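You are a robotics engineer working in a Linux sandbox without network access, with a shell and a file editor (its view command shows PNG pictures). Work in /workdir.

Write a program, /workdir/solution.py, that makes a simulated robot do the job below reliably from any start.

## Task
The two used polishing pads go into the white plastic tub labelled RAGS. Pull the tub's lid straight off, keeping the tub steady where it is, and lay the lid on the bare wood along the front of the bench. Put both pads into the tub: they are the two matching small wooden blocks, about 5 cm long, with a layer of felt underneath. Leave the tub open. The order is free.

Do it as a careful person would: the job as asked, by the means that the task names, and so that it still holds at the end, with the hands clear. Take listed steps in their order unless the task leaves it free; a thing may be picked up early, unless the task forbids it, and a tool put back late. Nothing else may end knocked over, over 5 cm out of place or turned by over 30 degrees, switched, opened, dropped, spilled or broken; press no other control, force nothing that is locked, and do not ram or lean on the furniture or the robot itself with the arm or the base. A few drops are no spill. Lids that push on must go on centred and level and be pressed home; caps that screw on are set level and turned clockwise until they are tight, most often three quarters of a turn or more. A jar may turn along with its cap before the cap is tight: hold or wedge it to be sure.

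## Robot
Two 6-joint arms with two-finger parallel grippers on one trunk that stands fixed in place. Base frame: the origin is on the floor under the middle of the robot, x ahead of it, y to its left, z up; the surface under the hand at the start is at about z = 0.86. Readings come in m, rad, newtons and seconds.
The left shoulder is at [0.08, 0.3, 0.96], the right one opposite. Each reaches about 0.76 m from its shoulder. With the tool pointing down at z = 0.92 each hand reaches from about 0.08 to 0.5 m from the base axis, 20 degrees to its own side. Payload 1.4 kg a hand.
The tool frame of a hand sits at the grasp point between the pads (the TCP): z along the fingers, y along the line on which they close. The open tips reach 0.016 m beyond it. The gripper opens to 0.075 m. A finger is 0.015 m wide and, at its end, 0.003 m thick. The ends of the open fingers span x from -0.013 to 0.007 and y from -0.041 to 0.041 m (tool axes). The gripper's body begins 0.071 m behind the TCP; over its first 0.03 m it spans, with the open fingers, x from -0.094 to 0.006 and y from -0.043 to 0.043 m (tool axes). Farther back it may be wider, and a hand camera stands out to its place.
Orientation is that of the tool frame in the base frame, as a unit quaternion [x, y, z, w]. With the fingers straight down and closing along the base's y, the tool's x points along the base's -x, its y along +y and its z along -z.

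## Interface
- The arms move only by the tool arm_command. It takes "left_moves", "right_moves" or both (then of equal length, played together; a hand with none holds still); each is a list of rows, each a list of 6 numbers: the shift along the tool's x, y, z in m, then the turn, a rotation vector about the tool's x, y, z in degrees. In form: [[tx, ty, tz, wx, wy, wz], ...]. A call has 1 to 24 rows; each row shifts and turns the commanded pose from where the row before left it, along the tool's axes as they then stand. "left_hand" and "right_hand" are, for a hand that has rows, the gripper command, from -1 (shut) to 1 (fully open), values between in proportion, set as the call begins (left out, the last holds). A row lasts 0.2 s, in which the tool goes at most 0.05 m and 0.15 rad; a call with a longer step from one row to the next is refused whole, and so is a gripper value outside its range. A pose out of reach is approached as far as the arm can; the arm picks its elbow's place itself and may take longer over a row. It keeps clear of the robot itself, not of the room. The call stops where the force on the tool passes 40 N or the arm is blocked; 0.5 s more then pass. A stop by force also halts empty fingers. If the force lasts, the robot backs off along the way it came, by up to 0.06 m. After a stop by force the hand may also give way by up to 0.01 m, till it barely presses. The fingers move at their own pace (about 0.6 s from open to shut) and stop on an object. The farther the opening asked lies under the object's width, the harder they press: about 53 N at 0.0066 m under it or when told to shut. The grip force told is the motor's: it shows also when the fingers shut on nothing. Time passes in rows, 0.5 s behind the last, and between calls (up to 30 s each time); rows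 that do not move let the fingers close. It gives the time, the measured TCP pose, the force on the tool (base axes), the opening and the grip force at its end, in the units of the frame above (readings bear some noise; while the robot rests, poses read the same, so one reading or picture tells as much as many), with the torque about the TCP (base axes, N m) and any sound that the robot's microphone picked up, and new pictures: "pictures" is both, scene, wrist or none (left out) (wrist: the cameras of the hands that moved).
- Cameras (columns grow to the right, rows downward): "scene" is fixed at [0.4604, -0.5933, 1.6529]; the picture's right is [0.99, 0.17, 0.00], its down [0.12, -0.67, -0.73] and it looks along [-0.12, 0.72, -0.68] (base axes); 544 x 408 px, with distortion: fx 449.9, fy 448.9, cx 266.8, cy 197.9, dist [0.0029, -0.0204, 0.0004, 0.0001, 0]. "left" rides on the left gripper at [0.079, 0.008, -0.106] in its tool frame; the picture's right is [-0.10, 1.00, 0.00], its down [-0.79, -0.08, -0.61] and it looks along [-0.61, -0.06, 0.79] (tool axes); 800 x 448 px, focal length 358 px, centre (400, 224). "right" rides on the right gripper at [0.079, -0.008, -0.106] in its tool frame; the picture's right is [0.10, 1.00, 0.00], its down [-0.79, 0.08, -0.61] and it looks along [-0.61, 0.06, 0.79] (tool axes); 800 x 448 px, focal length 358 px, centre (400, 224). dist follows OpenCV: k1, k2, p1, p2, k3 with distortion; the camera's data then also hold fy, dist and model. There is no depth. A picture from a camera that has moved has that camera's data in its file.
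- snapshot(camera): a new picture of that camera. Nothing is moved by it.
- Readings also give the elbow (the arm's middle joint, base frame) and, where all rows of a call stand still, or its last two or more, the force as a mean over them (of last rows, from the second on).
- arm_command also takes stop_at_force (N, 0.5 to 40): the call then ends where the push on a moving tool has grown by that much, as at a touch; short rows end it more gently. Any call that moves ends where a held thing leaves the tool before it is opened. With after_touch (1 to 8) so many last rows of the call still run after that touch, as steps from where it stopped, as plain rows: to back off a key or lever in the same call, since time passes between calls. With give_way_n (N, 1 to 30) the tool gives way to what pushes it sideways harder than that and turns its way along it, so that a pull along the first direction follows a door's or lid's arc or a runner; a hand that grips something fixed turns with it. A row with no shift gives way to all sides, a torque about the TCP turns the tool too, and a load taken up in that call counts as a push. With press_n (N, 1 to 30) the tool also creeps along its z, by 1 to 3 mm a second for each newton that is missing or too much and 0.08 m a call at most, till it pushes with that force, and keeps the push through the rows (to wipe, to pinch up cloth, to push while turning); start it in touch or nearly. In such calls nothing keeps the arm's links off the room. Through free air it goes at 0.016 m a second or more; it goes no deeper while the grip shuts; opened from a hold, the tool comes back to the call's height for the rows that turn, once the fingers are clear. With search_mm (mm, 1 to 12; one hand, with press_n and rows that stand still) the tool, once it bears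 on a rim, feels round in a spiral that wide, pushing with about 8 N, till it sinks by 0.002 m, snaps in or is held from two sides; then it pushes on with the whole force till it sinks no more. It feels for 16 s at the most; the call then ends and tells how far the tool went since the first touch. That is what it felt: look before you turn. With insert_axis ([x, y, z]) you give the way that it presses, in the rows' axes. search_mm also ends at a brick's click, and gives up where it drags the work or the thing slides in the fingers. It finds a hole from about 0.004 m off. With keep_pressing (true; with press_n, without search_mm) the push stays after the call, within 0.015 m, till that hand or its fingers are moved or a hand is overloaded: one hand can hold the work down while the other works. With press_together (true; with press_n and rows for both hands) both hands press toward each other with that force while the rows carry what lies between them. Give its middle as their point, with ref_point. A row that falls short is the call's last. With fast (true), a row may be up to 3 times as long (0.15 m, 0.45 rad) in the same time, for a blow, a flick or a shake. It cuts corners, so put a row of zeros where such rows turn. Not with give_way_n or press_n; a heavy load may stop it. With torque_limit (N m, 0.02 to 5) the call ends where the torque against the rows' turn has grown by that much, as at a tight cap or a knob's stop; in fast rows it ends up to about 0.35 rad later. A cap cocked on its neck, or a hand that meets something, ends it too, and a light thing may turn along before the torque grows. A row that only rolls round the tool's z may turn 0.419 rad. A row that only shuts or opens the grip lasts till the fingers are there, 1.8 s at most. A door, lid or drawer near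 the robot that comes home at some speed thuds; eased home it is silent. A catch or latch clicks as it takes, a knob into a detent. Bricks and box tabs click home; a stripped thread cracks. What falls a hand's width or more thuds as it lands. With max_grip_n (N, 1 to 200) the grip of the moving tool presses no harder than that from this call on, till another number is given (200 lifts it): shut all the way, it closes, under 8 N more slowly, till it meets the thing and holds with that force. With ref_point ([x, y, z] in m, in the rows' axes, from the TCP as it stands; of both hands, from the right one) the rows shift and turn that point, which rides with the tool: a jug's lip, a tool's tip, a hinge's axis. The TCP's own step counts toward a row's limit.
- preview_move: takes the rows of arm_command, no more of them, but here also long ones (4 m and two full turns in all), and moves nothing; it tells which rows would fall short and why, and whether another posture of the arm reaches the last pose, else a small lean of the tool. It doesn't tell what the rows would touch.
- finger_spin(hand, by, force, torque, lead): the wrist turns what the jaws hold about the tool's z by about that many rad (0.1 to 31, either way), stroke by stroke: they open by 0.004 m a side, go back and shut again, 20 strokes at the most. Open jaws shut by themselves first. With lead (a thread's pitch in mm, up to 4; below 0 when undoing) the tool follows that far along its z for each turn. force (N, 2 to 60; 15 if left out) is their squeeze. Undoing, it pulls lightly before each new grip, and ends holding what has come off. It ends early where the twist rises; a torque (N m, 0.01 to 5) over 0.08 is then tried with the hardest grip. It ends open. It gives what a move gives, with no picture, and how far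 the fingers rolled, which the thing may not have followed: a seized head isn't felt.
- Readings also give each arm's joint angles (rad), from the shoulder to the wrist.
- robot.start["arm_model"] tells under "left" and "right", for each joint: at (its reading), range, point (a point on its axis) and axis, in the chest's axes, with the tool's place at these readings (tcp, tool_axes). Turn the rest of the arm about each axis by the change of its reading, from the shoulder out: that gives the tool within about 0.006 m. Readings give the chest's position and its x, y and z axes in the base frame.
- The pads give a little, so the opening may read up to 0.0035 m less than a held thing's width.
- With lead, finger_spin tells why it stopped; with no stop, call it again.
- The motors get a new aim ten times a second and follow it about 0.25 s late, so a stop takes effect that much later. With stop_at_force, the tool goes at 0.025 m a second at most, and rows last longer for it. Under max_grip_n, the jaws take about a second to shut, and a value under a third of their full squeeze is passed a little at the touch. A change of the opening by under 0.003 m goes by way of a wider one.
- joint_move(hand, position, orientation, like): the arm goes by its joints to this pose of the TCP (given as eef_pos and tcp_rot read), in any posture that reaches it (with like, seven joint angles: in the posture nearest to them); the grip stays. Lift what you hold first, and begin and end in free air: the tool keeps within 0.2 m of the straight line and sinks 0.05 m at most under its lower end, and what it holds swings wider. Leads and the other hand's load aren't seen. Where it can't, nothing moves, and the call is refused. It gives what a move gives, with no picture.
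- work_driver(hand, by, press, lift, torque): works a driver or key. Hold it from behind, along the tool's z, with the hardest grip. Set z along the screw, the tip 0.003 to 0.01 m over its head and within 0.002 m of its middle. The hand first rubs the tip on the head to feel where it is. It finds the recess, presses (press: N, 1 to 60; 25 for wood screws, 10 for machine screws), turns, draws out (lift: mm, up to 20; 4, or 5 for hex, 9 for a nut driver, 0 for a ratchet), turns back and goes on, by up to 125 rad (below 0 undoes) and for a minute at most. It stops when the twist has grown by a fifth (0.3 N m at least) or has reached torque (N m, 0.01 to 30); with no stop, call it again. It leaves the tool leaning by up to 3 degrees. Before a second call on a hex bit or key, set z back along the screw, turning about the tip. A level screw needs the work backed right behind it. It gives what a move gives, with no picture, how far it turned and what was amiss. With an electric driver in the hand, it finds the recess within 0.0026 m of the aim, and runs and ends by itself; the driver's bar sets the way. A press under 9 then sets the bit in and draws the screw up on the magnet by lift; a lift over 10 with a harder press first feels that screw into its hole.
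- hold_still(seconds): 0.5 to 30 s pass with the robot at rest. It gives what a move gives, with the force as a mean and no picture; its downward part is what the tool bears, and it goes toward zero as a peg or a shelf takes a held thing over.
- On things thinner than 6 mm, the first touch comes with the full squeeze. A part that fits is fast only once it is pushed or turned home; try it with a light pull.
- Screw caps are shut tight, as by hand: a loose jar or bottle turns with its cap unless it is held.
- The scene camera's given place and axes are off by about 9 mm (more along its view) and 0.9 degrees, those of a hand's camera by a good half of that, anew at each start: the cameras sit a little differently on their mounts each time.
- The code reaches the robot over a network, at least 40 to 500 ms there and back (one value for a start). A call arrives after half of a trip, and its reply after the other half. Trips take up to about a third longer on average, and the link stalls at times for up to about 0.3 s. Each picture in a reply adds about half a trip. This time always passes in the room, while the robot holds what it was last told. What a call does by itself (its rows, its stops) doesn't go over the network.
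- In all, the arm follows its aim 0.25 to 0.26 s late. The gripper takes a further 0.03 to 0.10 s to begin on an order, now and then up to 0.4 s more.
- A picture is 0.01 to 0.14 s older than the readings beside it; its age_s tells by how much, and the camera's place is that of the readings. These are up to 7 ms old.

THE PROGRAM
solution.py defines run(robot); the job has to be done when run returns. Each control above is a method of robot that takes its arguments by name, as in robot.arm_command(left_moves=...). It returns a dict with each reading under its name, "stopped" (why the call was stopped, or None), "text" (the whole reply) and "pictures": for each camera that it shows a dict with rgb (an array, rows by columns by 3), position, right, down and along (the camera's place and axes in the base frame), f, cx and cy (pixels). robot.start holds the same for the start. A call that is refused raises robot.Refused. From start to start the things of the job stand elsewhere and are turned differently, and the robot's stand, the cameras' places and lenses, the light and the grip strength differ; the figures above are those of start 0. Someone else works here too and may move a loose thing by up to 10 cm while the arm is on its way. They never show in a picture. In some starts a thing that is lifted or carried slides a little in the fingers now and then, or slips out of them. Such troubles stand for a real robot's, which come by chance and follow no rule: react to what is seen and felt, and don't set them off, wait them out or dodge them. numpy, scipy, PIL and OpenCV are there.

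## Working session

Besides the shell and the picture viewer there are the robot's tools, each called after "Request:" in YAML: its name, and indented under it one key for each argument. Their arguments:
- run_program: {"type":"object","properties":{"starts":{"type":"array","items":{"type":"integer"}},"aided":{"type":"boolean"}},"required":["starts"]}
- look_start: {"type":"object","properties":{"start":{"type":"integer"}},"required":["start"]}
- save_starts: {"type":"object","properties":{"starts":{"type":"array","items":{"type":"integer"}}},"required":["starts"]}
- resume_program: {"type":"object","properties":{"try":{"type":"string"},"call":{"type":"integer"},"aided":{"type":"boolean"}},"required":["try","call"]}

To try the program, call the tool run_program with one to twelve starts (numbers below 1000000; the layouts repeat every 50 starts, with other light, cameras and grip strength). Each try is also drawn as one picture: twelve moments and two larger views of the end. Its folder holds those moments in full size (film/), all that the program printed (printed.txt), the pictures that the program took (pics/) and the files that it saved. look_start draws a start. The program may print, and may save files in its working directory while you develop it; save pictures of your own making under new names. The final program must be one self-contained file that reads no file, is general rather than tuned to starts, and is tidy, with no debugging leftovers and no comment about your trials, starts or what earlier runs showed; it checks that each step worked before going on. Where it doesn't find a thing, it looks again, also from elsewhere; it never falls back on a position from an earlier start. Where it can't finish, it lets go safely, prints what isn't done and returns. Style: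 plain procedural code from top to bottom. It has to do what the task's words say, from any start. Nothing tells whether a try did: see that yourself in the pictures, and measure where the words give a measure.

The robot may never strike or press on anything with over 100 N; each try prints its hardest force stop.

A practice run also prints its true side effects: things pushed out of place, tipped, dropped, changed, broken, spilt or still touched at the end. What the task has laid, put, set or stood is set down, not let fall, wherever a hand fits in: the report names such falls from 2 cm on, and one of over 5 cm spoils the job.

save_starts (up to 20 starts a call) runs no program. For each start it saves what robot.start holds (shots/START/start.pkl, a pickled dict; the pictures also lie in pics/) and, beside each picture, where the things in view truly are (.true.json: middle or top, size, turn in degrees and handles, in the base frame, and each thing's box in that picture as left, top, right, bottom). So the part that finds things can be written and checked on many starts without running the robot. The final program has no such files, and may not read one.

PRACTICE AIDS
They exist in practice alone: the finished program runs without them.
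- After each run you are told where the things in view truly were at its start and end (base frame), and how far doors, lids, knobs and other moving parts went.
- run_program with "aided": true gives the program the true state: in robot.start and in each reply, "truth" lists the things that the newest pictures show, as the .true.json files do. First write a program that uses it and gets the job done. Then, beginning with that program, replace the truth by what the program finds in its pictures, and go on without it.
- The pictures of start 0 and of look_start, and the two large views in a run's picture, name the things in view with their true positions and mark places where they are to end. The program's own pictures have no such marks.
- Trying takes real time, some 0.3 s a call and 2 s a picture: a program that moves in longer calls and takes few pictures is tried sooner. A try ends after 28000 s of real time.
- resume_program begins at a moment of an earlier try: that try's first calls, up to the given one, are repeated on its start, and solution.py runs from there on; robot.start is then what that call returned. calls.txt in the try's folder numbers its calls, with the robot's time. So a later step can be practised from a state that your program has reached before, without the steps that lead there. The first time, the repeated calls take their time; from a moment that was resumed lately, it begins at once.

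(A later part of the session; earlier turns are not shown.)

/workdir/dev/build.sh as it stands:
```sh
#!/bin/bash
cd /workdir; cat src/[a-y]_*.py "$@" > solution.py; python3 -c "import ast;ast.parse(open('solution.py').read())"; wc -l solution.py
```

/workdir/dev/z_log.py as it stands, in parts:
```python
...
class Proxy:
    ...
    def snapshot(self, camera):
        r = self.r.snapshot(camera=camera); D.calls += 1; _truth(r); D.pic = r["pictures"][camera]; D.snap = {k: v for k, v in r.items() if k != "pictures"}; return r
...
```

View /workdir/dev/m296.png

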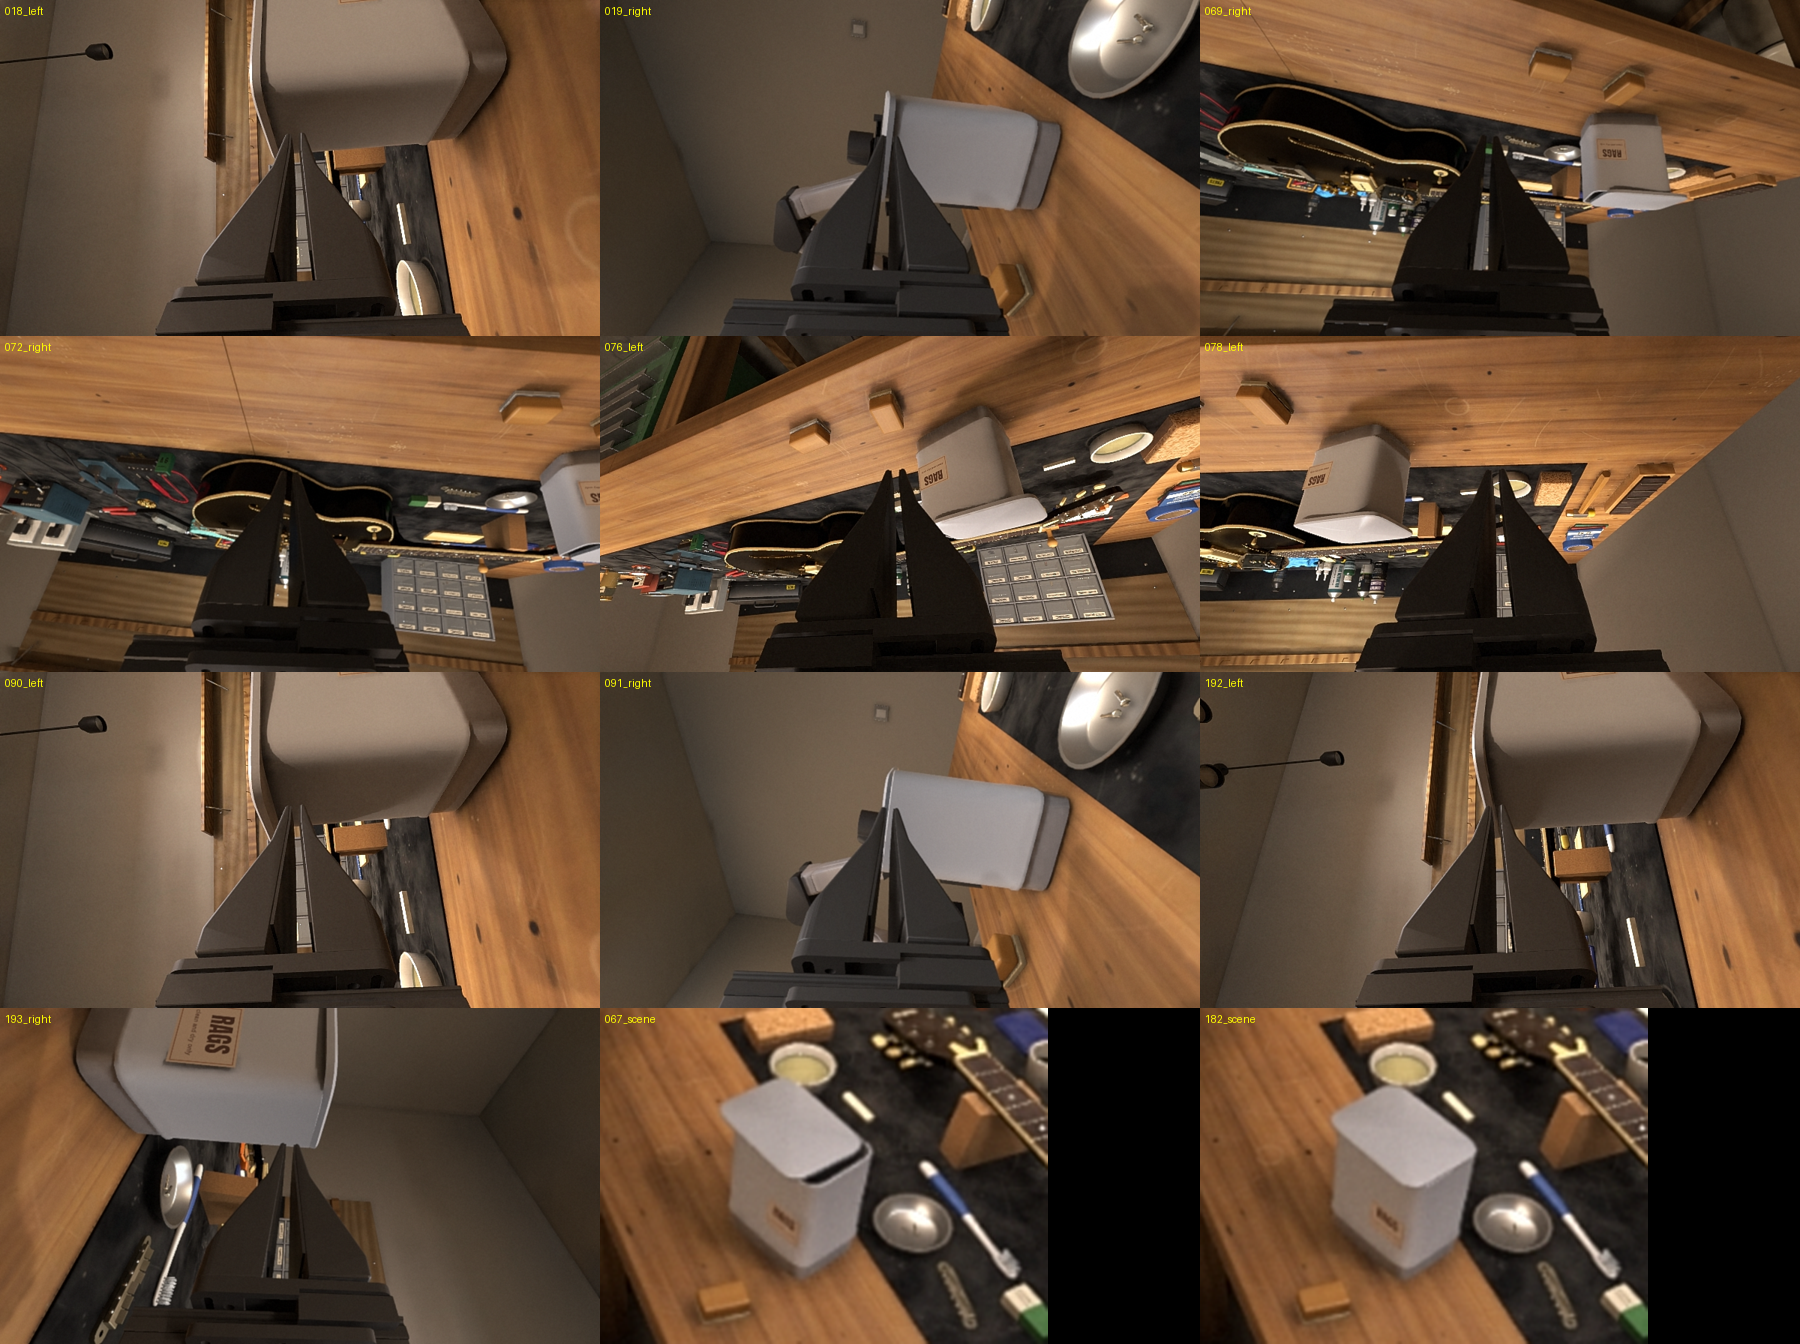

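```bash
cd /workdir && dev/build.sh dev/z_log.py
```

```text
1719 solution.py
```

Request:
run_program:
  starts: [296,246,46]
  aided: true

```text
start 296: the program ran to its end; ended at 228 s after 115 calls; force stops 0; side effects: none; picture: runs/113_start296/film.png
truly, at the start (base frame, m): white tub middle [0.558, 0.157, 0.935], turned -74.0 degrees; felt oil pad middle [0.451, 0.056, 0.874], turned 175.0 degrees; felt wax pad middle [0.446, -0.067, 0.874], turned 93.0 degrees; white tub lid middle [0.558, 0.157, 1.014], turned -74.0 degrees; oil dish middle [0.695, 0.38, 0.874], turned -90.0 degrees; bone nut blank middle [0.735, 0.295, 0.866], turned -82.0 degrees; sanding block middle [0.715, 0.47, 0.878], turned -2.0 degrees; steel screw dish middle [0.695, 0.085, 0.872], turned -90.0 degrees; D tuning key middle [0.799, 0.365, 0.905], turned to -0.0 degrees (shut 0.0, open 360.0); guitar bridge middle [0.695, -0.015, 0.869], turned -10.0 degrees; old toothbrush middle [0.765, 0.08, 0.871], turned -88.0 degrees; green buffing compound bar middle [0.753, -0.068, 0.871], turned -84.0 degrees; bass thumbwheel middle [0.811, -0.388, 0.971], turned to 0.0 degrees (shut 0.0, open 360.0)
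truly, at the end (base frame, m): white tub middle [0.559, 0.161, 0.935], turned -72.0 degrees; bench front strip top [0.505, -0.45, 0.86], turned -90.0 degrees; felt wax pad middle [0.57, 0.133, 0.906], turned 165.0 degrees; white tub lid middle [0.517, -0.21, 0.863], turned -178.0 degrees
truly, parts that move: D tuning key turns from 0 (shut) to 360 (open) degrees: -0 at the start, -0 to -0 on the way, -0 at the end; bass thumbwheel turns from 0 (shut) to 360 (open) degrees: 0 at the start, 0 to 0 on the way, 0 at the end; pickup selector switch turns from -22 (shut) to 22 (open) degrees: -0 at the start, -0 to -0 on the way, -0 at the end; low E tuning key turns from 0 (shut) to 360 (open) degrees: -0 at the start, -0 to -0 on the way, -0 at the end; A tuning key turns from 0 (shut) to 360 (open) degrees: -0 at the start, -0 to -0 on the way, -0 at the end; first new fret slides from 0 (shut) to 2 (open) mm: 0 at the start, 0 to 0 on the way, 0 at the end; second new fret slides from 0 (shut) to 2 (open) mm: 0 at the start, 0 to 0 on the way, 0 at the end

start 246: the program ran to its end; ended at 314 s after 150 calls; force stops 0; side effects: none; picture: runs/113_start246/film.png
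truly, at the start (base frame, m): white tub middle [0.558, 0.157, 0.935], turned -74.0 degrees; bench front strip top [0.505, -0.45, 0.86], turned -90.0 degrees; felt oil pad middle [0.451, 0.056, 0.874], turned 175.0 degrees; felt wax pad middle [0.446, -0.067, 0.874], turned 93.0 degrees; white tub lid middle [0.558, 0.157, 1.014], turned -74.0 degrees; pickup screw middle [0.688, 0.085, 0.869], turned -77.0 degrees; sanding block middle [0.715, 0.47, 0.878], turned -2.0 degrees; steel screw dish middle [0.695, 0.085, 0.872], turned -90.0 degrees; pickup screw middle [0.699, 0.082, 0.869], turned -109.0 degrees; pickup selector switch middle [0.75, -0.184, 0.967], turned to -0.0 degrees (shut -22.0, open 22.0); guitar bridge middle [0.695, -0.015, 0.869], turned -10.0 degrees; old toothbrush middle [0.765, 0.08, 0.871], turned -88.0 degrees; green battery middle [0.66, -0.635, 0.887], turned -90.0 degrees; green buffing compound bar middle [0.753, -0.068, 0.871], turned -84.0 degrees; bass thumbwheel middle [0.811, -0.388, 0.971], turned to 0.0 degrees (shut 0.0, open 360.0)
truly, at the end (base frame, m): white tub middle [0.559, 0.162, 0.935], turned -71.0 degrees; bench front strip top [0.505, -0.45, 0.86], turned -90.0 degrees; felt oil pad middle [0.586, 0.132, 0.89], turned 113.0 degrees; felt wax pad middle [0.551, 0.162, 0.878], turned -30.0 degrees; white tub lid middle [0.519, -0.206, 0.863], turned -175.0 degrees
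truly, parts that move: pickup selector switch turns from -22 (shut) to 22 (open) degrees: -0 at the start, -0 to -0 on the way, -0 at the end; bass thumbwheel turns from 0 (shut) to 360 (open) degrees: 0 at the start, 0 to 0 on the way, 0 at the end; low E tuning key turns from 0 (shut) to 360 (open) degrees: -0 at the start, -0 to -0 on the way, -0 at the end; first new fret slides from 0 (shut) to 2 (open) mm: 0 at the start, 0 to 0 on the way, 0 at the end; A tuning key turns from 0 (shut) to 360 (open) degrees: -0 at the start, -0 to -0 on the way, -0 at the end; D tuning key turns from 0 (shut) to 360 (open) degrees: -0 at the start, -0 to -0 on the way, -0 at the end; second new fret slides from 0 (shut) to 2 (open) mm: 0 at the start, 0 to 0 on the way, 0 at the end
Setback: the left camera does not show the pad where it was expected.
Setback: the left camera does not show the pad where it was expected.

start 46: the program ran to its end; ended at 244 s after 130 calls; force stops 0; side effects: none; picture: runs/113_start46/film.png
truly, at the start (base frame, m): white tub middle [0.558, 0.157, 0.935], turned -74.0 degrees; felt oil pad middle [0.451, 0.056, 0.874], turned 175.0 degrees; felt wax pad middle [0.446, -0.067, 0.874], turned 93.0 degrees; white tub lid middle [0.558, 0.157, 1.014], turned -74.0 degrees; sanding block middle [0.715, 0.47, 0.878], turned -2.0 degrees; steel screw dish middle [0.695, 0.085, 0.872], turned -90.0 degrees; guitar bridge middle [0.695, -0.015, 0.869], turned -10.0 degrees
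truly, at the end (base frame, m): white tub middle [0.561, 0.162, 0.935], turned -73.0 degrees; bench front strip top [0.505, -0.45, 0.86], turned -90.0 degrees; felt wax pad middle [0.567, 0.143, 0.906], turned 146.0 degrees; white tub lid middle [0.502, -0.223, 0.863], turned -84.0 degrees
truly, parts that move: pickup selector switch turns from -22 (shut) to 22 (open) degrees: -0 at the start, -0 to -0 on the way, -0 at the end; low E tuning key turns from 0 (shut) to 360 (open) degrees: -0 at the start, -0 to -0 on the way, -0 at the end; A tuning key turns from 0 (shut) to 360 (open) degrees: -0 at the start, -0 to -0 on the way, -0 at the end; high E tuning key turns from 0 (shut) to 360 (open) degrees: 0 at the start, 0 to 0 on the way, 0 at the end; first new fret slides from 0 (shut) to 2 (open) mm: 0 at the start, 0 to 0 on the way, 0 at the end; second new fret slides from 0 (shut) to 2 (open) mm: 0 at the start, 0 to 0 on the way, 0 at the end; D tuning key turns from 0 (shut) to 360 (open) degrees: -0 at the start, -0 to -0 on the way, -0 at the end
```

```bash
cd /workdir && cp dev/final_v5.py solution.py && ls -d runs/113_* && grep -v "sight\|search\|pads " runs/113_start296/log.txt | cut -c1-230 | head -150
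```

```text
runs/113_start246
runs/113_start296
runs/113_start46
[2 t=2] look_for_tub
[5 t=8] look_over_bench
[7 t=12]   plan 1.42 right {'right': (108, 'skew', -20, 'pitch', -0.06, 'roll', -1, 'shift', 0.0, 'half', 0.064), 'left': (-72, 'skew', 24, 'pitch', -0.0, 'roll', -1, 'shift', -0.0, 'half', 0.064)}
[7 t=12] brace_tub
[14 t=35]   settle 2 {'right': array([1., 0., 0.]), 'left': array([ 0.,  1., -1.])}
[17 t=35]   after brace_tub ite tub:[0.558, 0.157, 0.935]y-74t0 tub lid:[0.558, 0.157, 1.014]y-74t0 oil pad:[0.451, 0.056, 0.874]y175t0 wax pad:[0.446, -0.067, 0.874]y93t0 w [0.0043, 0.0038]
[17 t=35] loosen_lid
[18 t=40]   settle 1 {'right': array([-0.,  0.,  1.]), 'left': array([-1., -1.,  0.])}
[19 t=42]   settle 1 {'right': array([ 1., -1., -0.]), 'left': array([-0.,  0., -1.])}
[20 t=44]   press {'left': array([-0. , -2. , -0.1]), 'right': array([-4.8,  4.7,  0. ])} {'left': array([-0.,  3.,  1.]), 'right': array([-2., -4., -0.])}
[21 t=46]   press {'left': array([-0.4, -2.9, -0.6]), 'right': array([-6.2,  5.7,  0.6])} {'left': array([-2.,  6.,  2.]), 'right': array([ 1., -6., -0.])}
[22 t=47]   grip right 0.011 -> 0.0106 0.0 true tcp [0.59  0.082 0.994]
[23 t=48]    ! None pop
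[23 t=48]   grip right 0.015 -> 0.0146 0.0 true tcp [0.59  0.082 0.995]
[24 t=49]   grip right 0.022 -> 0.0214 0.1 true tcp [0.589 0.082 1.001]
[25 t=51]   press {'left': array([ 0.1, -1.5, -0.5]), 'right': array([-3.7,  3.8,  6. ])} {'left': array([0., 2., 0.]), 'right': array([-0., -1., -0.])}
[26 t=53]   press {'left': array([ 0.5, -0.3, -0.1]), 'right': array([-0.7,  0.7,  1.4])} {'left': array([ 0., -0., -1.]), 'right': array([1., 0., 0.])}
[27 t=53]   after loosen_lid ite tub:[0.558, 0.157, 0.935]y-74t0 tub lid:[0.559, 0.157, 1.015]y-74t1 oil pad:[0.451, 0.056, 0.874]y175t0 wax pad:[0.446, -0.067, 0.874]y93t0 w [0.0043, 0.0216]
[28 t=55]   grip right 0.004 -> 0.0031 0.0 true tcp [0.596 0.073 0.996]
[29 t=56] draw_lid
[30 t=57]   settle 1 {'left': array([ 0., -0., -0.])}
[33 t=61]   settle 2 {'right': array([0., 1., 1.])}
[35 t=64]   settle 2 {'right': array([1., 0., 1.])}
[36 t=67]   grip right 0 -> 0.0062 13.4 true tcp [0.595 0.08  1.013]
[38 t=71]   settle 2 {'right': array([-0.,  0.,  5.])}
[40 t=75]   settle 2 {'right': array([ 0., -1., -3.])}
[41 t=76]   grip right 0.03 -> 0.0301 0.1 true tcp [0.602 0.058 1.016]
[42 t=76]   after draw_lid ite tub:[0.558, 0.161, 0.935]y-73t0 tub lid:[0.562, 0.142, 1.014]y-73t0 oil pad:[0.451, 0.056, 0.874]y175t0 wax pad:[0.446, -0.067, 0.874]y93t0 w [0.0043, 0.0301]
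[42 t=76] lift_lid
[44 t=79]   settle 1 {'right': array([-0.,  0., -0.])}
[46 t=82]   settle 2 {'right': array([-1.,  0., -0.])}
[47 t=83]   grip right 0 -> 0.0062 57.3 true tcp [0.593 0.073 1.013]
[48 t=86]   settle 1 {'right': array([ 0.,  0., -4.])}
[50 t=89]   settle 1 {'left': array([0., 0., 0.])}
[51 t=89]   after lift_lid ite tub:[0.558, 0.161, 0.935]y-73t0 tub lid:[0.563, 0.143, 1.053]y-72t0 oil pad:[0.451, 0.056, 0.874]y175t0 wax pad:[0.446, -0.067, 0.874]y93t0 w [0.0043, 0.0062]
[51 t=89] lay_lid
[52 t=94]   lay at [ 0.523 -0.22   0.   ] strip 0.523
[55 t=104]   settle 1 {'right': array([1., 0., 3.])}
[56 t=105]   grip right 0.03 -> 0.0301 0.3 true tcp [ 0.478 -0.212  0.926]
[60 t=111]   after lay_lid ite tub:[0.558, 0.161, 0.935]y-73t0 tub lid:[0.517, -0.21, 0.863]y-178t0 oil pad:[0.451, 0.056, 0.874]y175t0 wax pad:[0.446, -0.067, 0.874]y93t0 w [0.0043, 0.0301]
[60 t=111] look_for_tub
[63 t=118] look_over_bench
[65 t=122] pick_pad
[65 t=122]   grasp left cost 0.10 az -0.02 pitch 0.93 w 0.032
[65 t=122]   grasp right cost 0.10 az -0.02 pitch 0.93 w 0.032
[65 t=122]   release left cost -0.00 depth 0.002 pitch 0.63
[65 t=122]   release right cost 0.50 depth -0.008 pitch 0.21
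[68 t=131]   grasp left cost 0.09 az -0.04 pitch 0.99 w 0.032
[70 t=135]   settle 2 {'left': array([-1., -1., -0.])}
[71 t=135]   grasp left cost 0.08 az -0.03 pitch 0.99 w 0.032
[72 t=137]   settle 1 {'left': array([ 1., -1.,  3.])}
[74 t=140]   settle 2 {'left': array([ 0., -0., -1.])}
[75 t=142]   grip left 0 -> 0.0312 56.3 true tcp [0.449 0.051 0.886]
[76 t=142]   held ite tub:[0.558, 0.161, 0.935]y-73t0 tub lid:[0.517, -0.21, 0.863]y-178t0 oil pad:[0.451, 0.055, 0.874]y176t0 wax pad:[0.446, -0.067, 0.874]y93t0
[78 t=144]   after pick_pad ite tub:[0.558, 0.161, 0.935]y-73t0 tub lid:[0.517, -0.21, 0.863]y-178t0 oil pad:[0.471, 0.052, 0.929]y176t1 wax pad:[0.446, -0.067, 0.874]y93t0 w [0.0312, 0.0042]
[78 t=144] stow_pad
[78 t=144]   release left cost -0.02 depth 0.002 pitch 0.77
[81 t=151]   release left cost -0.02 depth 0.002 pitch 0.77
[84 t=160]   settle 2 {'left': array([-0., -1., -1.])}
[85 t=162]   settle 1 {'left': array([0., 0., 2.])}
[86 t=164]    ! None thud
[86 t=164]   grip left 0.044 -> 0.0442 0.0 true tcp [0.56  0.167 1.02 ]
[88 t=166]   after stow_pad ite tub:[0.558, 0.161, 0.935]y-73t0 tub lid:[0.517, -0.21, 0.863]y-178t0 oil pad:[0.563, 0.164, 0.878]y128t0 wax pad:[0.446, -0.067, 0.874]y93t0 w [0.0442, 0.0042]
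[88 t=166] look_for_tub
[90 t=170] look_over_bench
[92 t=174] pick_pad
[92 t=174]   grasp left cost 0.10 az 4.81 pitch 0.93 w 0.032
[92 t=174]   grasp right cost 0.03 az 1.67 pitch 1.06 w 0.032
[92 t=174]   release left cost -0.02 depth 0.002 pitch 0.77
[92 t=174]   release right cost 0.58 depth -0.008 pitch 0.21
[95 t=185]   grasp left cost 0.05 az 4.79 pitch 0.99 w 0.032
[96 t=188]   settle 1 {'left': array([ 1., -1., -0.])}
[97 t=188]   grasp left cost 0.10 az 4.78 pitch 0.93 w 0.032
[98 t=190]   settle 1 {'left': array([-0.,  0.,  0.])}
[99 t=192]   settle 1 {'left': array([-0.,  0., -0.])}
[100 t=194]   grip left 0 -> 0.0311 56.7 true tcp [ 0.445 -0.071  0.885]
[101 t=194]   held ite tub:[0.558, 0.161, 0.935]y-73t0 tub lid:[0.517, -0.21, 0.863]y-178t0 oil pad:[0.563, 0.164, 0.878]y128t0 wax pad:[0.449, -0.068, 0.874]y93t1
[103 t=196]   after pick_pad ite tub:[0.558, 0.161, 0.935]y-73t0 tub lid:[0.517, -0.21, 0.863]y-178t0 oil pad:[0.563, 0.164, 0.878]y128t0 wax pad:[0.472, -0.07, 0.93]y93t1 w [0.0311, 0.0042]
[103 t=196] stow_pad
[103 t=196]   release left cost -0.00 depth 0.002 pitch 0.63
[105 t=201]   release left cost -0.02 depth 0.002 pitch 0.77
[106 t=208]   settle 0 {'left': array([-0.,  1.,  2.])}
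[107 t=210]   settle 1 {'left': array([-3.,  1., -4.])}
[108 t=212]   grip left 0.044 -> 0.0441 0.1 true tcp [0.557 0.168 1.013]
[110 t=214]   after stow_pad ite tub:[0.559, 0.161, 0.935]y-72t0 tub lid:[0.517, -0.21, 0.863]y-178t0 oil pad:[0.563, 0.164, 0.878]y128t0 wax pad:[0.57, 0.133, 0.906]y165t9 w [0.0441, 0.0042]
[110 t=214] look_for_tub
[112 t=218] look_over_bench
[115 t=228] end ite tub:[0.559, 0.161, 0.935]y-72t0 tub lid:[0.517, -0.21, 0.863]y-178t0 oil pad:[0.563, 0.164, 0.878]y128t0 wax pad:[0.57, 0.133, 0.906]y165t9
```

```bash
cd /workdir && cat dev/probe.py; echo ----; cat dev/peek.py; echo ----; cat dev/z_peek.py; sed -n 70,215p runs/112_start296/calls.txt | awk '{printf "%s:%s%s ", $1,$2,($4=="snapshot"?"S":"")}'
```

```text
from PIL import Image
def run(robot):
    for cam in ("scene", "right"):
        r = robot.snapshot(camera=cam)
        Image.fromarray(r["pictures"][cam]["rgb"]).save(f"probe_{cam}.png")
        for t in r.get("truth") or []:
            if "tub" in t["name"]: print(cam, t["name"], t["centre"], t["yaw"], t["tilt"])
    print(robot.start["right_eef_pos"], robot.start["right_gripper_width"], robot.start["left_eef_pos"])
----
from PIL import Image
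def run(robot):
    r = robot.snapshot(camera="left")
    Image.fromarray(r["pictures"]["left"]["rgb"]).save("peek_left.png")
    raise RuntimeError("inspection only")
----


# ======== peek add-on: resume and take pictures
def run(robot):
    r = robot.arm_command(right_moves=[[0.0] * 6] * 4, right_hand=2 * 0.0440 / 0.075 - 1)
    print(r["text"][-500:], r.keys())
70:147.4 71:147.6S 72:148.5S 73:152.0 74:153.3 75:154.8 76:156.1 77:157.2 78:159.0 79:160.3 80:162.2 81:164.1 82:165.2 83:167.7 84:169.0 85:170.4 86:172.7 87:174.0 88:175.3 89:178.0 90:179.3 91:181.0 92:183.3 93:184.6 94:186.9 95:188.5 96:190.2 97:191.3 98:193.2 99:196.3 100:197.9 101:199.2 102:200.3 103:201.6 104:202.9 105:205.8 106:207.5 107:209.5 108:210.8 109:213.7 110:215.2 111:216.7 112:218.2 113:219.5 114:221.3 115:222.6 116:224.5 117:226.4 118:227.7 119:230.1 120:231.8 121:233.1 122:235.4 123:236.7 124:238.0 125:240.7 126:242.0 127:243.6 128:246.1 129:247.4 130:249.7 131:251.4 132:253.1 133:254.1 134:256.0 135:257.5 136:260.4 137:262.1 138:263.4 139:264.8 140:266.3 141:267.4 142:269.1 143:270.2 144:273.4 145:275.1 146:276.8 147:281.7 148:283.2 149:288.7 150:290.0 151:290.1S 152:294.1 153:294.2S 154:302.0 155:306.3 156:306.5S 157:309.6S 158:314.3 159:315.8 160:316.0S 161:316.9S 162:320.3 163:321.8 164:323.3 165:324.6 166:326.2 167:328.1 168:330.0 169:331.3 170:332.6 171:333.7 172:335.6 173:337.4 174:338.4 175:339.7 176:341.4 177:342.9 178:344.3 179:345.8 180:347.7 181:349.6 182:350.9 183:352.2 184:353.3 185:354.6 186:356.5 187:358.4 188:359.7 189:361.0 190:362.4 191:363.9 192:365.4 193:366.7 194:368.2 195:369.3 196:372.2 197:374.0 198:375.3 199:377.6 200:379.3 201:380.4 202:381.5 203:382.5 204:383.8 205:385.7 206:388.0 207:388.2S 208:391.4 209:396.3 210:401.6 211:403.7 212:405.4 213:407.4 214:409.1 215:411.4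 
```

```bash
cd /workdir && cat > dev/probe2.py <<'E'
from PIL import Image
def run(robot):
    seen = {}
    for cam in ("left", "right"):
        r = robot.snapshot(camera=cam)
        Image.fromarray(r["pictures"][cam]["rgb"]).save(f"probe_{cam}.png")
        for t in r.get("truth") or []:
            if "tub" in t["name"]: seen[t["name"]] = (t["centre"], t["yaw"], t["tilt"])
    print(seen)
    st = robot.start
    print("R", st["right_eef_pos"], st["right_gripper_width"], st["right_wrist_force"], "L", st["left_eef_pos"], st["left_gripper_width"], st["left_wrist_force"], st.get("heard"))
E
cp dev/probe2.py solution.py
```

```text
(no output)
```

Request:
resume_program:
  try: "112_start296"
  call: 18
  aided: true

```text
start 296: the program ran to its end; ended at 43 s after 2 calls; force stops 0; side effects: rag tub is still touched; rag tub/cap is still touched; picture: runs/114_start296/film.png
truly, at the start (base frame, m): white tub middle [0.558, 0.157, 0.935], turned -74.0 degrees; felt oil pad middle [0.451, 0.056, 0.874], turned 175.0 degrees; felt wax pad middle [0.446, -0.067, 0.874], turned 93.0 degrees; white tub lid middle [0.558, 0.157, 1.014], turned -74.0 degrees; oil dish middle [0.695, 0.38, 0.874], turned -90.0 degrees; bone nut blank middle [0.735, 0.295, 0.866], turned -82.0 degrees; sanding block middle [0.715, 0.47, 0.878], turned -2.0 degrees; steel screw dish middle [0.695, 0.085, 0.872], turned -90.0 degrees; D tuning key middle [0.799, 0.365, 0.905], turned to -0.0 degrees (shut 0.0, open 360.0); guitar bridge middle [0.695, -0.015, 0.869], turned -10.0 degrees; old toothbrush middle [0.765, 0.08, 0.871], turned -88.0 degrees; green buffing compound bar middle [0.753, -0.068, 0.871], turned -84.0 degrees; bass thumbwheel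 middle [0.811, -0.388, 0.971], turned to 0.0 degrees (shut 0.0, open 360.0)
truly, at the end (base frame, m): white tub middle [0.558, 0.157, 0.935], turned -73.0 degrees; felt oil pad middle [0.451, 0.056, 0.874], turned 175.0 degrees; felt wax pad middle [0.446, -0.067, 0.874], turned 93.0 degrees; white tub lid middle [0.558, 0.157, 1.014], turned -73.0 degrees; steel screw dish middle [0.695, 0.085, 0.872], turned -90.0 degrees; guitar bridge middle [0.695, -0.015, 0.869], turned -10.0 degrees; old toothbrush middle [0.765, 0.08, 0.871], turned -88.0 degrees; bone nut blank middle [0.735, 0.295, 0.866], turned -82.0 degrees; oil dish middle [0.695, 0.38, 0.874], turned -90.0 degrees; green buffing compound bar middle [0.753, -0.068, 0.871], turned -84.0 degrees; cork neck rest middle [0.849, 0.175, 0.905], turned -90.0 degrees; D tuning key middle [0.799, 0.365, 0.905], turned to -0.0 degrees (shut 0.0, open 360.0); sanding block middle [0.715, 0.47, 0.878], turned -2.0 degrees; gold guitar middle [0.85, -0.101, 0.926], turned -90.0 degrees; fret hammer middle [0.775, 0.575, 0.87], turned 0.0 degrees; spruce test board middle [1.005, 0.13, 0.867], turned -87.0 degrees
truly, parts that move: D tuning key turns from 0 (shut) to 360 (open) degrees: -0 at the start, -0 to -0 on the way, -0 at the end; bass thumbwheel turns from 0 (shut) to 360 (open) degrees: 0 at the start, 0 to 0 on the way, 0 at the end
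{'white tub': ([0.558, 0.157, 0.935], -73.0, 0), 'white tub lid': ([0.558, 0.157, 1.014], -73.0, 0)}
R [0.6049, 0.0811, 0.9961] 0.0038 [-0.9, -3.8, 0.2] L [0.5359, 0.2341, 0.991] 0.0039 [-0.8, 4.3, 1.1] None
```

Request:
resume_program:
  try: "112_start296"
  call: 24
  aided: true

```text
start 296: the program ran to its end; ended at 53 s after 2 calls; force stops 0; side effects: rag tub is still touched; rag tub/cap is still touched; picture: runs/115_start296/film.png
truly, at the start (base frame, m): white tub middle [0.558, 0.157, 0.935], turned -74.0 degrees; felt oil pad middle [0.451, 0.056, 0.874], turned 175.0 degrees; felt wax pad middle [0.446, -0.067, 0.874], turned 93.0 degrees; white tub lid middle [0.558, 0.157, 1.014], turned -74.0 degrees; oil dish middle [0.695, 0.38, 0.874], turned -90.0 degrees; bone nut blank middle [0.735, 0.295, 0.866], turned -82.0 degrees; sanding block middle [0.715, 0.47, 0.878], turned -2.0 degrees; steel screw dish middle [0.695, 0.085, 0.872], turned -90.0 degrees; D tuning key middle [0.799, 0.365, 0.905], turned to -0.0 degrees (shut 0.0, open 360.0); guitar bridge middle [0.695, -0.015, 0.869], turned -10.0 degrees; old toothbrush middle [0.765, 0.08, 0.871], turned -88.0 degrees; green buffing compound bar middle [0.753, -0.068, 0.871], turned -84.0 degrees; bass thumbwheel middle [0.811, -0.388, 0.971], turned to 0.0 degrees (shut 0.0, open 360.0)
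truly, at the end (base frame, m): white tub middle [0.559, 0.155, 0.938], turned -74.0 degrees; felt oil pad middle [0.451, 0.056, 0.874], turned 175.0 degrees; felt wax pad middle [0.446, -0.067, 0.874], turned 93.0 degrees; white tub lid middle [0.558, 0.158, 1.016], turned -74.0 degrees; steel screw dish middle [0.695, 0.085, 0.872], turned -90.0 degrees; guitar bridge middle [0.695, -0.015, 0.869], turned -10.0 degrees; old toothbrush middle [0.765, 0.08, 0.871], turned -88.0 degrees; bone nut blank middle [0.735, 0.295, 0.866], turned -82.0 degrees; oil dish middle [0.695, 0.38, 0.874], turned -90.0 degrees; green buffing compound bar middle [0.753, -0.068, 0.871], turned -84.0 degrees; cork neck rest middle [0.849, 0.175, 0.905], turned -90.0 degrees; D tuning key middle [0.799, 0.365, 0.905], turned to -0.0 degrees (shut 0.0, open 360.0); sanding block middle [0.715, 0.47, 0.878], turned -2.0 degrees; gold guitar middle [0.85, -0.101, 0.926], turned -90.0 degrees; fret hammer middle [0.775, 0.575, 0.87], turned 0.0 degrees; spruce test board middle [1.005, 0.13, 0.867], turned -87.0 degrees
truly, parts that move: D tuning key turns from 0 (shut) to 360 (open) degrees: -0 at the start, -0 to -0 on the way, -0 at the end; bass thumbwheel turns from 0 (shut) to 360 (open) degrees: 0 at the start, 0 to 0 on the way, 0 at the end
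{'white tub': ([0.559, 0.155, 0.938], -74.0, 3), 'white tub lid': ([0.558, 0.158, 1.016], -74.0, 3)}
R [0.6072, 0.0793, 0.9952] 0.0188 [0.7, 0.5, 0.1] L [0.5372, 0.2355, 0.9907] 0.0038 [-0.3, 1.0, 0.4] None
```

Request:
resume_program:
  try: "112_start296"
  call: 37
  aided: true

```text
start 296: the program ran to its end; ended at 71 s after 2 calls; force stops 0; side effects: rag tub is still touched; picture: runs/116_start296/film.png
truly, at the start (base frame, m): white tub middle [0.558, 0.157, 0.935], turned -74.0 degrees; felt oil pad middle [0.451, 0.056, 0.874], turned 175.0 degrees; felt wax pad middle [0.446, -0.067, 0.874], turned 93.0 degrees; white tub lid middle [0.558, 0.157, 1.014], turned -74.0 degrees; oil dish middle [0.695, 0.38, 0.874], turned -90.0 degrees; bone nut blank middle [0.735, 0.295, 0.866], turned -82.0 degrees; sanding block middle [0.715, 0.47, 0.878], turned -2.0 degrees; steel screw dish middle [0.695, 0.085, 0.872], turned -90.0 degrees; D tuning key middle [0.799, 0.365, 0.905], turned to -0.0 degrees (shut 0.0, open 360.0); guitar bridge middle [0.695, -0.015, 0.869], turned -10.0 degrees; old toothbrush middle [0.765, 0.08, 0.871], turned -88.0 degrees; green buffing compound bar middle [0.753, -0.068, 0.871], turned -84.0 degrees; bass thumbwheel middle [0.811, -0.388, 0.971], turned to 0.0 degrees (shut 0.0, open 360.0)
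truly, at the end (base frame, m): white tub middle [0.562, 0.158, 0.935], turned -72.0 degrees; felt oil pad middle [0.451, 0.056, 0.874], turned 175.0 degrees; felt wax pad middle [0.446, -0.067, 0.874], turned 93.0 degrees; white tub lid middle [0.562, 0.158, 1.014], turned -72.0 degrees; steel screw dish middle [0.695, 0.085, 0.872], turned -90.0 degrees; guitar bridge middle [0.695, -0.015, 0.869], turned -10.0 degrees; old toothbrush middle [0.765, 0.08, 0.871], turned -88.0 degrees; bone nut blank middle [0.735, 0.295, 0.866], turned -82.0 degrees; oil dish middle [0.695, 0.38, 0.874], turned -90.0 degrees; green buffing compound bar middle [0.753, -0.068, 0.871], turned -84.0 degrees; D tuning key middle [0.799, 0.365, 0.905], turned to -0.0 degrees (shut 0.0, open 360.0); cork neck rest middle [0.849, 0.175, 0.905], turned -90.0 degrees; sanding block middle [0.715, 0.47, 0.878], turned -2.0 degrees; gold guitar middle [0.85, -0.101, 0.926], turned -90.0 degrees; fret hammer middle [0.775, 0.575, 0.87], turned 0.0 degrees; spruce test board middle [1.005, 0.13, 0.867], turned -87.0 degrees
truly, parts that move: D tuning key turns from 0 (shut) to 360 (open) degrees: -0 at the start, -0 to -0 on the way, -0 at the end; bass thumbwheel turns from 0 (shut) to 360 (open) degrees: 0 at the start, 0 to 0 on the way, 0 at the end
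{'white tub': ([0.562, 0.158, 0.935], -72.0, 0), 'white tub lid': ([0.562, 0.158, 1.014], -72.0, 0)}
R [0.6069, 0.0806, 1.0024] 0.0188 [2.3, 1.4, -0.2] L [0.5372, 0.235, 0.9928] 0.0036 [0.1, 0.9, 0.1] None
```

Request:
resume_program:
  try: "112_start296"
  call: 46
  aided: true

```text
start 296: the program ran to its end; ended at 84 s after 2 calls; force stops 0; side effects: rag tub is still touched; picture: runs/117_start296/film.png
truly, at the start (base frame, m): white tub middle [0.558, 0.157, 0.935], turned -74.0 degrees; felt oil pad middle [0.451, 0.056, 0.874], turned 175.0 degrees; felt wax pad middle [0.446, -0.067, 0.874], turned 93.0 degrees; white tub lid middle [0.558, 0.157, 1.014], turned -74.0 degrees; oil dish middle [0.695, 0.38, 0.874], turned -90.0 degrees; bone nut blank middle [0.735, 0.295, 0.866], turned -82.0 degrees; sanding block middle [0.715, 0.47, 0.878], turned -2.0 degrees; steel screw dish middle [0.695, 0.085, 0.872], turned -90.0 degrees; D tuning key middle [0.799, 0.365, 0.905], turned to -0.0 degrees (shut 0.0, open 360.0); guitar bridge middle [0.695, -0.015, 0.869], turned -10.0 degrees; old toothbrush middle [0.765, 0.08, 0.871], turned -88.0 degrees; green buffing compound bar middle [0.753, -0.068, 0.871], turned -84.0 degrees; bass thumbwheel middle [0.811, -0.388, 0.971], turned to 0.0 degrees (shut 0.0, open 360.0)
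truly, at the end (base frame, m): white tub middle [0.561, 0.145, 0.935], turned -79.0 degrees; felt oil pad middle [0.451, 0.056, 0.874], turned 175.0 degrees; felt wax pad middle [0.446, -0.067, 0.874], turned 93.0 degrees; white tub lid middle [0.556, 0.169, 1.014], turned -84.0 degrees; steel screw dish middle [0.695, 0.085, 0.872], turned -90.0 degrees; bone nut blank middle [0.735, 0.295, 0.866], turned -82.0 degrees; oil dish middle [0.695, 0.38, 0.874], turned -90.0 degrees; guitar bridge middle [0.695, -0.015, 0.869], turned -10.0 degrees; old toothbrush middle [0.765, 0.08, 0.871], turned -88.0 degrees; D tuning key middle [0.799, 0.365, 0.905], turned to -0.0 degrees (shut 0.0, open 360.0); green buffing compound bar middle [0.753, -0.068, 0.871], turned -84.0 degrees; sanding block middle [0.715, 0.47, 0.878], turned -2.0 degrees; cork neck rest middle [0.849, 0.175, 0.905], turned -90.0 degrees
truly, parts that move: D tuning key turns from 0 (shut) to 360 (open) degrees: -0 at the start, -0 to -0 on the way, -0 at the end; bass thumbwheel turns from 0 (shut) to 360 (open) degrees: 0 at the start, 0 to 0 on the way, 0 at the end
{'white tub': ([0.561, 0.145, 0.935], -79.0, 0), 'white tub lid': ([0.556, 0.169, 1.014], -84.0, 0)}
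R [0.5675, 0.1175, 1.0195] 0.0034 [-0.8, -2.7, 1.3] L [0.5366, 0.2208, 0.9888] 0.0038 [0.1, 4.4, 2.3] pop
```

Request:
resume_program:
  try: "112_start296"
  call: 53
  aided: true

```text
start 296: the program ran to its end; ended at 100 s after 2 calls; force stops 0; side effects: none; picture: runs/118_start296/film.png
truly, at the start (base frame, m): white tub middle [0.558, 0.157, 0.935], turned -74.0 degrees; felt oil pad middle [0.451, 0.056, 0.874], turned 175.0 degrees; felt wax pad middle [0.446, -0.067, 0.874], turned 93.0 degrees; white tub lid middle [0.558, 0.157, 1.014], turned -74.0 degrees; oil dish middle [0.695, 0.38, 0.874], turned -90.0 degrees; bone nut blank middle [0.735, 0.295, 0.866], turned -82.0 degrees; sanding block middle [0.715, 0.47, 0.878], turned -2.0 degrees; steel screw dish middle [0.695, 0.085, 0.872], turned -90.0 degrees; D tuning key middle [0.799, 0.365, 0.905], turned to -0.0 degrees (shut 0.0, open 360.0); guitar bridge middle [0.695, -0.015, 0.869], turned -10.0 degrees; old toothbrush middle [0.765, 0.08, 0.871], turned -88.0 degrees; green buffing compound bar middle [0.753, -0.068, 0.871], turned -84.0 degrees; bass thumbwheel middle [0.811, -0.388, 0.971], turned to 0.0 degrees (shut 0.0, open 360.0)
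truly, at the end (base frame, m): white tub middle [0.565, 0.133, 0.935], turned -72.0 degrees; bench front strip top [0.505, -0.45, 0.86], turned -90.0 degrees; felt oil pad middle [0.451, 0.056, 0.874], turned 175.0 degrees; felt wax pad middle [0.446, -0.067, 0.874], turned 93.0 degrees; white tub lid middle [0.557, 0.15, 1.014], turned -77.0 degrees
truly, parts that move: D tuning key turns from 0 (shut) to 360 (open) degrees: -0 at the start, -0 to -0 on the way, -0 at the end; bass thumbwheel turns from 0 (shut) to 360 (open) degrees: 0 at the start, 0 to 0 on the way, 0 at the end
{'white tub': ([0.565, 0.133, 0.935], -72.0, 0), 'white tub lid': ([0.557, 0.15, 1.014], -77.0, 0)}
R [0.2533, -0.4304, 1.0638] 0.0034 [1.7, 0.1, 2.1] L [0.252, 0.4274, 1.06] 0.0038 [1.0, 0.2, -1.5] None
```

Request:
resume_program:
  try: "112_start296"
  call: 151
  aided: true

```text
start 296: the program ran to its end; ended at 291 s after 2 calls; force stops 0; side effects: none; picture: runs/119_start296/film.png
truly, at the start (base frame, m): white tub middle [0.558, 0.157, 0.935], turned -74.0 degrees; felt oil pad middle [0.451, 0.056, 0.874], turned 175.0 degrees; felt wax pad middle [0.446, -0.067, 0.874], turned 93.0 degrees; white tub lid middle [0.558, 0.157, 1.014], turned -74.0 degrees; oil dish middle [0.695, 0.38, 0.874], turned -90.0 degrees; bone nut blank middle [0.735, 0.295, 0.866], turned -82.0 degrees; sanding block middle [0.715, 0.47, 0.878], turned -2.0 degrees; steel screw dish middle [0.695, 0.085, 0.872], turned -90.0 degrees; D tuning key middle [0.799, 0.365, 0.905], turned to -0.0 degrees (shut 0.0, open 360.0); guitar bridge middle [0.695, -0.015, 0.869], turned -10.0 degrees; old toothbrush middle [0.765, 0.08, 0.871], turned -88.0 degrees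; green buffing compound bar middle [0.753, -0.068, 0.871], turned -84.0 degrees; bass thumbwheel middle [0.811, -0.388, 0.971], turned to 0.0 degrees (shut 0.0, open 360.0)
truly, at the end (base frame, m): white tub middle [0.568, 0.131, 0.935], turned -71.0 degrees; bench front strip top [0.505, -0.45, 0.86], turned -90.0 degrees; felt oil pad middle [0.451, 0.056, 0.874], turned 175.0 degrees; felt wax pad middle [0.446, -0.067, 0.874], turned 93.0 degrees; white tub lid middle [0.565, 0.134, 1.013], turned -73.0 degrees
truly, parts that move: D tuning key turns from 0 (shut) to 360 (open) degrees: -0 at the start, -0 to -0 on the way, -0 at the end; bass thumbwheel turns from 0 (shut) to 360 (open) degrees: 0 at the start, 0 to 0 on the way, 0 at the end; pickup selector switch turns from -22 (shut) to 22 (open) degrees: -0 at the start, -0 to -0 on the way, -0 at the end; low E tuning key turns from 0 (shut) to 360 (open) degrees: -0 at the start, -0 to -0 on the way, -0 at the end; A tuning key turns from 0 (shut) to 360 (open) degrees: -0 at the start, -0 to -0 on the way, -0 at the end
{'white tub': ([0.568, 0.131, 0.935], -71.0, 0), 'white tub lid': ([0.565, 0.134, 1.013], -73.0, 0)}
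R [0.2536, -0.4305, 1.0645] 0.0 [2.3, 0.4, 1.9] L [0.2526, 0.4269, 1.0591] 0.0038 [1.4, -0.1, -1.2] None
```

```bash
cd /workdir && cp dev/final_v5.py solution.py; ls -dt runs/* | head -8
```

```text
runs/119_start296
runs/118_start296
runs/117_start296
runs/116_start296
runs/115_start296
runs/114_start296
runs/113_start246
runs/113_start46
```

```bash
cd /workdir && grep "sight" runs/113_start296/log.txt | head -8; grep "sight" runs/113_start246/log.txt | head -6;  grep "sight" runs/113_start46/log.txt | head -6; python3 - <<'E'
from PIL import Image, ImageDraw
m=Image.new('RGB',(1600,448*3))
for i,r in enumerate(['114','115','116','117']):
    im=Image.open(f'runs/{r}_start296/probe_right.png').convert('RGB'); ImageDraw.Draw(im).text((5,5),r,fill=(255,255,0))
    m.paste(im,((i%2)*800,(i//2)*448))
import glob
print(sorted(glob.glob('runs/113_start296/v0*.png')))
for i,n in enumerate(['v05','v07']):
    try: m.paste(Image.open(f'runs/113_start296/{n}.png'),(i*800,896))
    except Exception as e: print(e)
m.save('dev/m296b.png')
E
sed -n '/^def sight(/,/^def tub_came_along/p' solution.py
```

```text
[7 t=12]   v03 sight right shut_tub_edges score 0.56 h 0.242 at [0.558 0.152 1.854] vs truth [-0. -5.] 0deg dz 23.3 tilt 3.1 (1.6s)
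[11 t=26]   v04 sight left shut_tub_edges score 0.66 h 0.130 at [0.558 0.154 1.869] vs truth [ 0. -3.] 1deg dz -2.5 tilt 0.8 (2.5s)
[12 t=26]   v05 sight right shut_tub_edges score 0.56 h 0.135 at [0.585 0.153 1.861] vs truth [27. -4.] 1deg dz 7.5 tilt 2.8 (2.4s)
[15 t=35]   v06 sight left shut_tub_edges score 0.65 h 0.128 at [0.559 0.157 1.866] vs truth [ 1. -0.] 1deg dz -3.2 tilt 0.8 (0.6s)
[16 t=35]   v07 sight right shut_tub_edges score 0.46 h 0.139 at [0.584 0.157 1.854] vs truth [26. -0.] 0deg dz 7.8 tilt 2.7 (0.7s)
[49 t=86]   v08 sight right open_tub_edges score 0.55 h 0.190 at [0.58  0.162 1.879] vs truth [22.  1.] 1deg dz 11.2 tilt 2.7 (0.7s)
[65 t=122]   v10 sight right open_tub_edges score 0.60 h 0.217 at [0.556 0.157 1.887] vs truth [-2. -4.] 1deg dz 8.9 tilt 4.5 (1.5s)
[68 t=131]   v11 sight left pad_edges score 0.50 h 0.090 at [ 0.453  0.053 -0.038] vs truth [ 2. -3.] 3deg dz 2.9 tilt 2.6 (0.2s)
[7 t=12]   v03 sight right shut_tub_edges score 0.54 h 0.241 at [0.556 0.154 1.863] vs truth [-2. -3.] 1deg dz 23.2 tilt 3.0 (1.5s)
[11 t=27]   v04 sight left shut_tub_edges score 0.62 h 0.130 at [0.557 0.154 1.858] vs truth [-1. -3.] 0deg dz -2.3 tilt 0.6 (2.5s)
[12 t=27]   v05 sight right shut_tub_edges score 0.57 h 0.138 at [0.585 0.156 1.83 ] vs truth [27. -1.] -1deg dz 12.6 tilt 2.7 (2.4s)
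[15 t=36]   v06 sight left shut_tub_edges score 0.64 h 0.130 at [0.557 0.154 1.863] vs truth [-1. -3.] 1deg dz -2.2 tilt 0.7 (0.6s)
[16 t=36]   v07 sight right shut_tub_edges score 0.53 h 0.133 at [0.587 0.151 1.874] vs truth [29. -6.] 1deg dz 8.4 tilt 3.0 (0.7s)
[64 t=111]   v08 sight right open_tub_edges score 0.51 h 0.188 at [0.583 0.159 1.903] vs truth [23. -1.] 0deg dz 10.7 tilt 2.5 (0.7s)
[7 t=12]   v03 sight right shut_tub_edges score 0.55 h 0.239 at [0.558 0.155 1.852] vs truth [ 0. -2.] 0deg dz 20.5 tilt 3.4 (1.5s)
[10 t=24]   v04 sight left shut_tub_edges score 0.64 h 0.131 at [0.559 0.154 1.865] vs truth [ 1. -3.] 1deg dz -2.3 tilt 0.5 (2.5s)
[11 t=24]   v05 sight right shut_tub_edges score 0.66 h 0.134 at [0.582 0.161 1.865] vs truth [24.  4.] 1deg dz 7.3 tilt 2.8 (2.7s)
[14 t=34]   v06 sight left shut_tub_edges score 0.65 h 0.131 at [0.559 0.155 1.866] vs truth [ 1. -2.] 1deg dz -2.4 tilt 0.6 (0.6s)
[15 t=34]   v07 sight right shut_tub_edges score 0.71 h 0.135 at [0.583 0.161 1.852] vs truth [25.  4.] 0deg dz 7.4 tilt 3.0 (0.8s)
[66 t=109]   v08 sight right open_tub_edges score 0.59 h 0.194 at [0.583 0.167 1.857] vs truth [23.  5.] -1deg dz 8.5 tilt 2.6 (0.7s)
['runs/113_start296/v03.png', 'runs/113_start296/v04.png', 'runs/113_start296/v05.png', 'runs/113_start296/v06.png', 'runs/113_start296/v07.png', 'runs/113_start296/v08.png']
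def sight(s, hand, view, edges, guesses, reach=0.02, shifts=0, again=False):
    """The likeliest fit of an outline in a hand's view: its score and the tool's pose in the thing's axes.

    One view may suit several fits. Looking again from close by, a fit counts with its like in the view before.
    """
    eye, axes = s.mount[hand]
    maps = edge_maps(view, 3)
    fits = []
    for guess in guesses:
        camera = camera_at(view, guess)
        rough = rough_fits(view, maps, edges, camera, reach, 3, [-0.08, -0.03, 0.03, 0.08], shifts)
        for _, step in sorted(rough, key=lambda fit: -fit[0])[:max(4, 12 // len(guesses))]:
            score, step = fit_camera(view, edges, camera, step, (7, 5, 4, 3, 2, 2), (0.07, 0.025))
            fits.append((score, nudged(camera, step)))
    merits = np.array([score for score, _ in fits])
    offsets = np.array([t for _, (t, _) in fits]) - camera_at(view, np.mean(guesses, 0))[0]
    if again:
        earlier_merits, earlier_offsets = s.rival_fits[hand]
        merits += (earlier_merits - 6 * length(offsets[:, None] - earlier_offsets)).max(1)
    else:
        merits -= length(offsets)
    s.rival_fits[hand] = merits, offsets - offsets[merits.argmax()]
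    score, (t, R) = fits[merits.argmax()]
    return score, (t - R @ axes.T @ eye, R @ axes.T)


def seen_place(s, hand, relative):
    """The (x, y, yaw) of a thing, from the tool's pose in its axes and the arm's readings."""
    p, R = tool_pose(s, hand)
    M = R @ relative[1].T
    yaw = np.arctan2(M[1, 0] - M[0, 1], M[0, 0] + M[1, 1])
    return np.r_[(p - spin(2, yaw) @ relative[0])[:2], yaw]


def note_error(s, hand, thing, relative):
    """Remember how far a hand truly is from its readings, given its pose in a thing's axes."""
    p, R = tool_pose(s, hand)
    s.error[hand] = on_bench(thing) + spin(2, thing[2]) @ relative[0] - p, spin(2, thing[2]) @ relative[1] @ R.T


def nearby(thing, span):
    offsets = np.linspace(-span, span, 2 * round(span / 0.018) + 1)
    return thing + np.column_stack(combinations(offsets, offsets, 0))


def sight_tub(s, hands, edges, span, least=TUB_SCORE, again=False):
    """Find the tub with the hands' cameras within span of where it is expected; returns how far off it was."""
    relatives = {}
    for hand in hands:
        view = take_view(s, hand, on_bench(s.tub, TUB_HEIGHT))
        score, relatives[hand] = sight(s, hand, view, edges, nearby(s.tub, span), 0.028, again=again)
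        if score < least:
            raise Setback(f"the {hand} camera does not show the tub where it was expected")
    offsets = np.array([seen_place(s, hand, relatives[hand]) for hand in hands]) - s.tub
    offsets[:, 2] = wrap(offsets[:, 2])
    if length(np.ptp(offsets[:, :2], axis=0)) > 0.05 or np.abs(offsets[:, 2]).max() > 0.25:
        raise Setback("the cameras disagree on where the tub stands")
    offset = offsets.mean(0) * [1, 1, 0] * (not again)
    s.tub = s.tub + offset
    for hand in hands:
        note_error(s, hand, s.tub, relatives[hand])
    return offset


def tub_came_along(s, hand):
```

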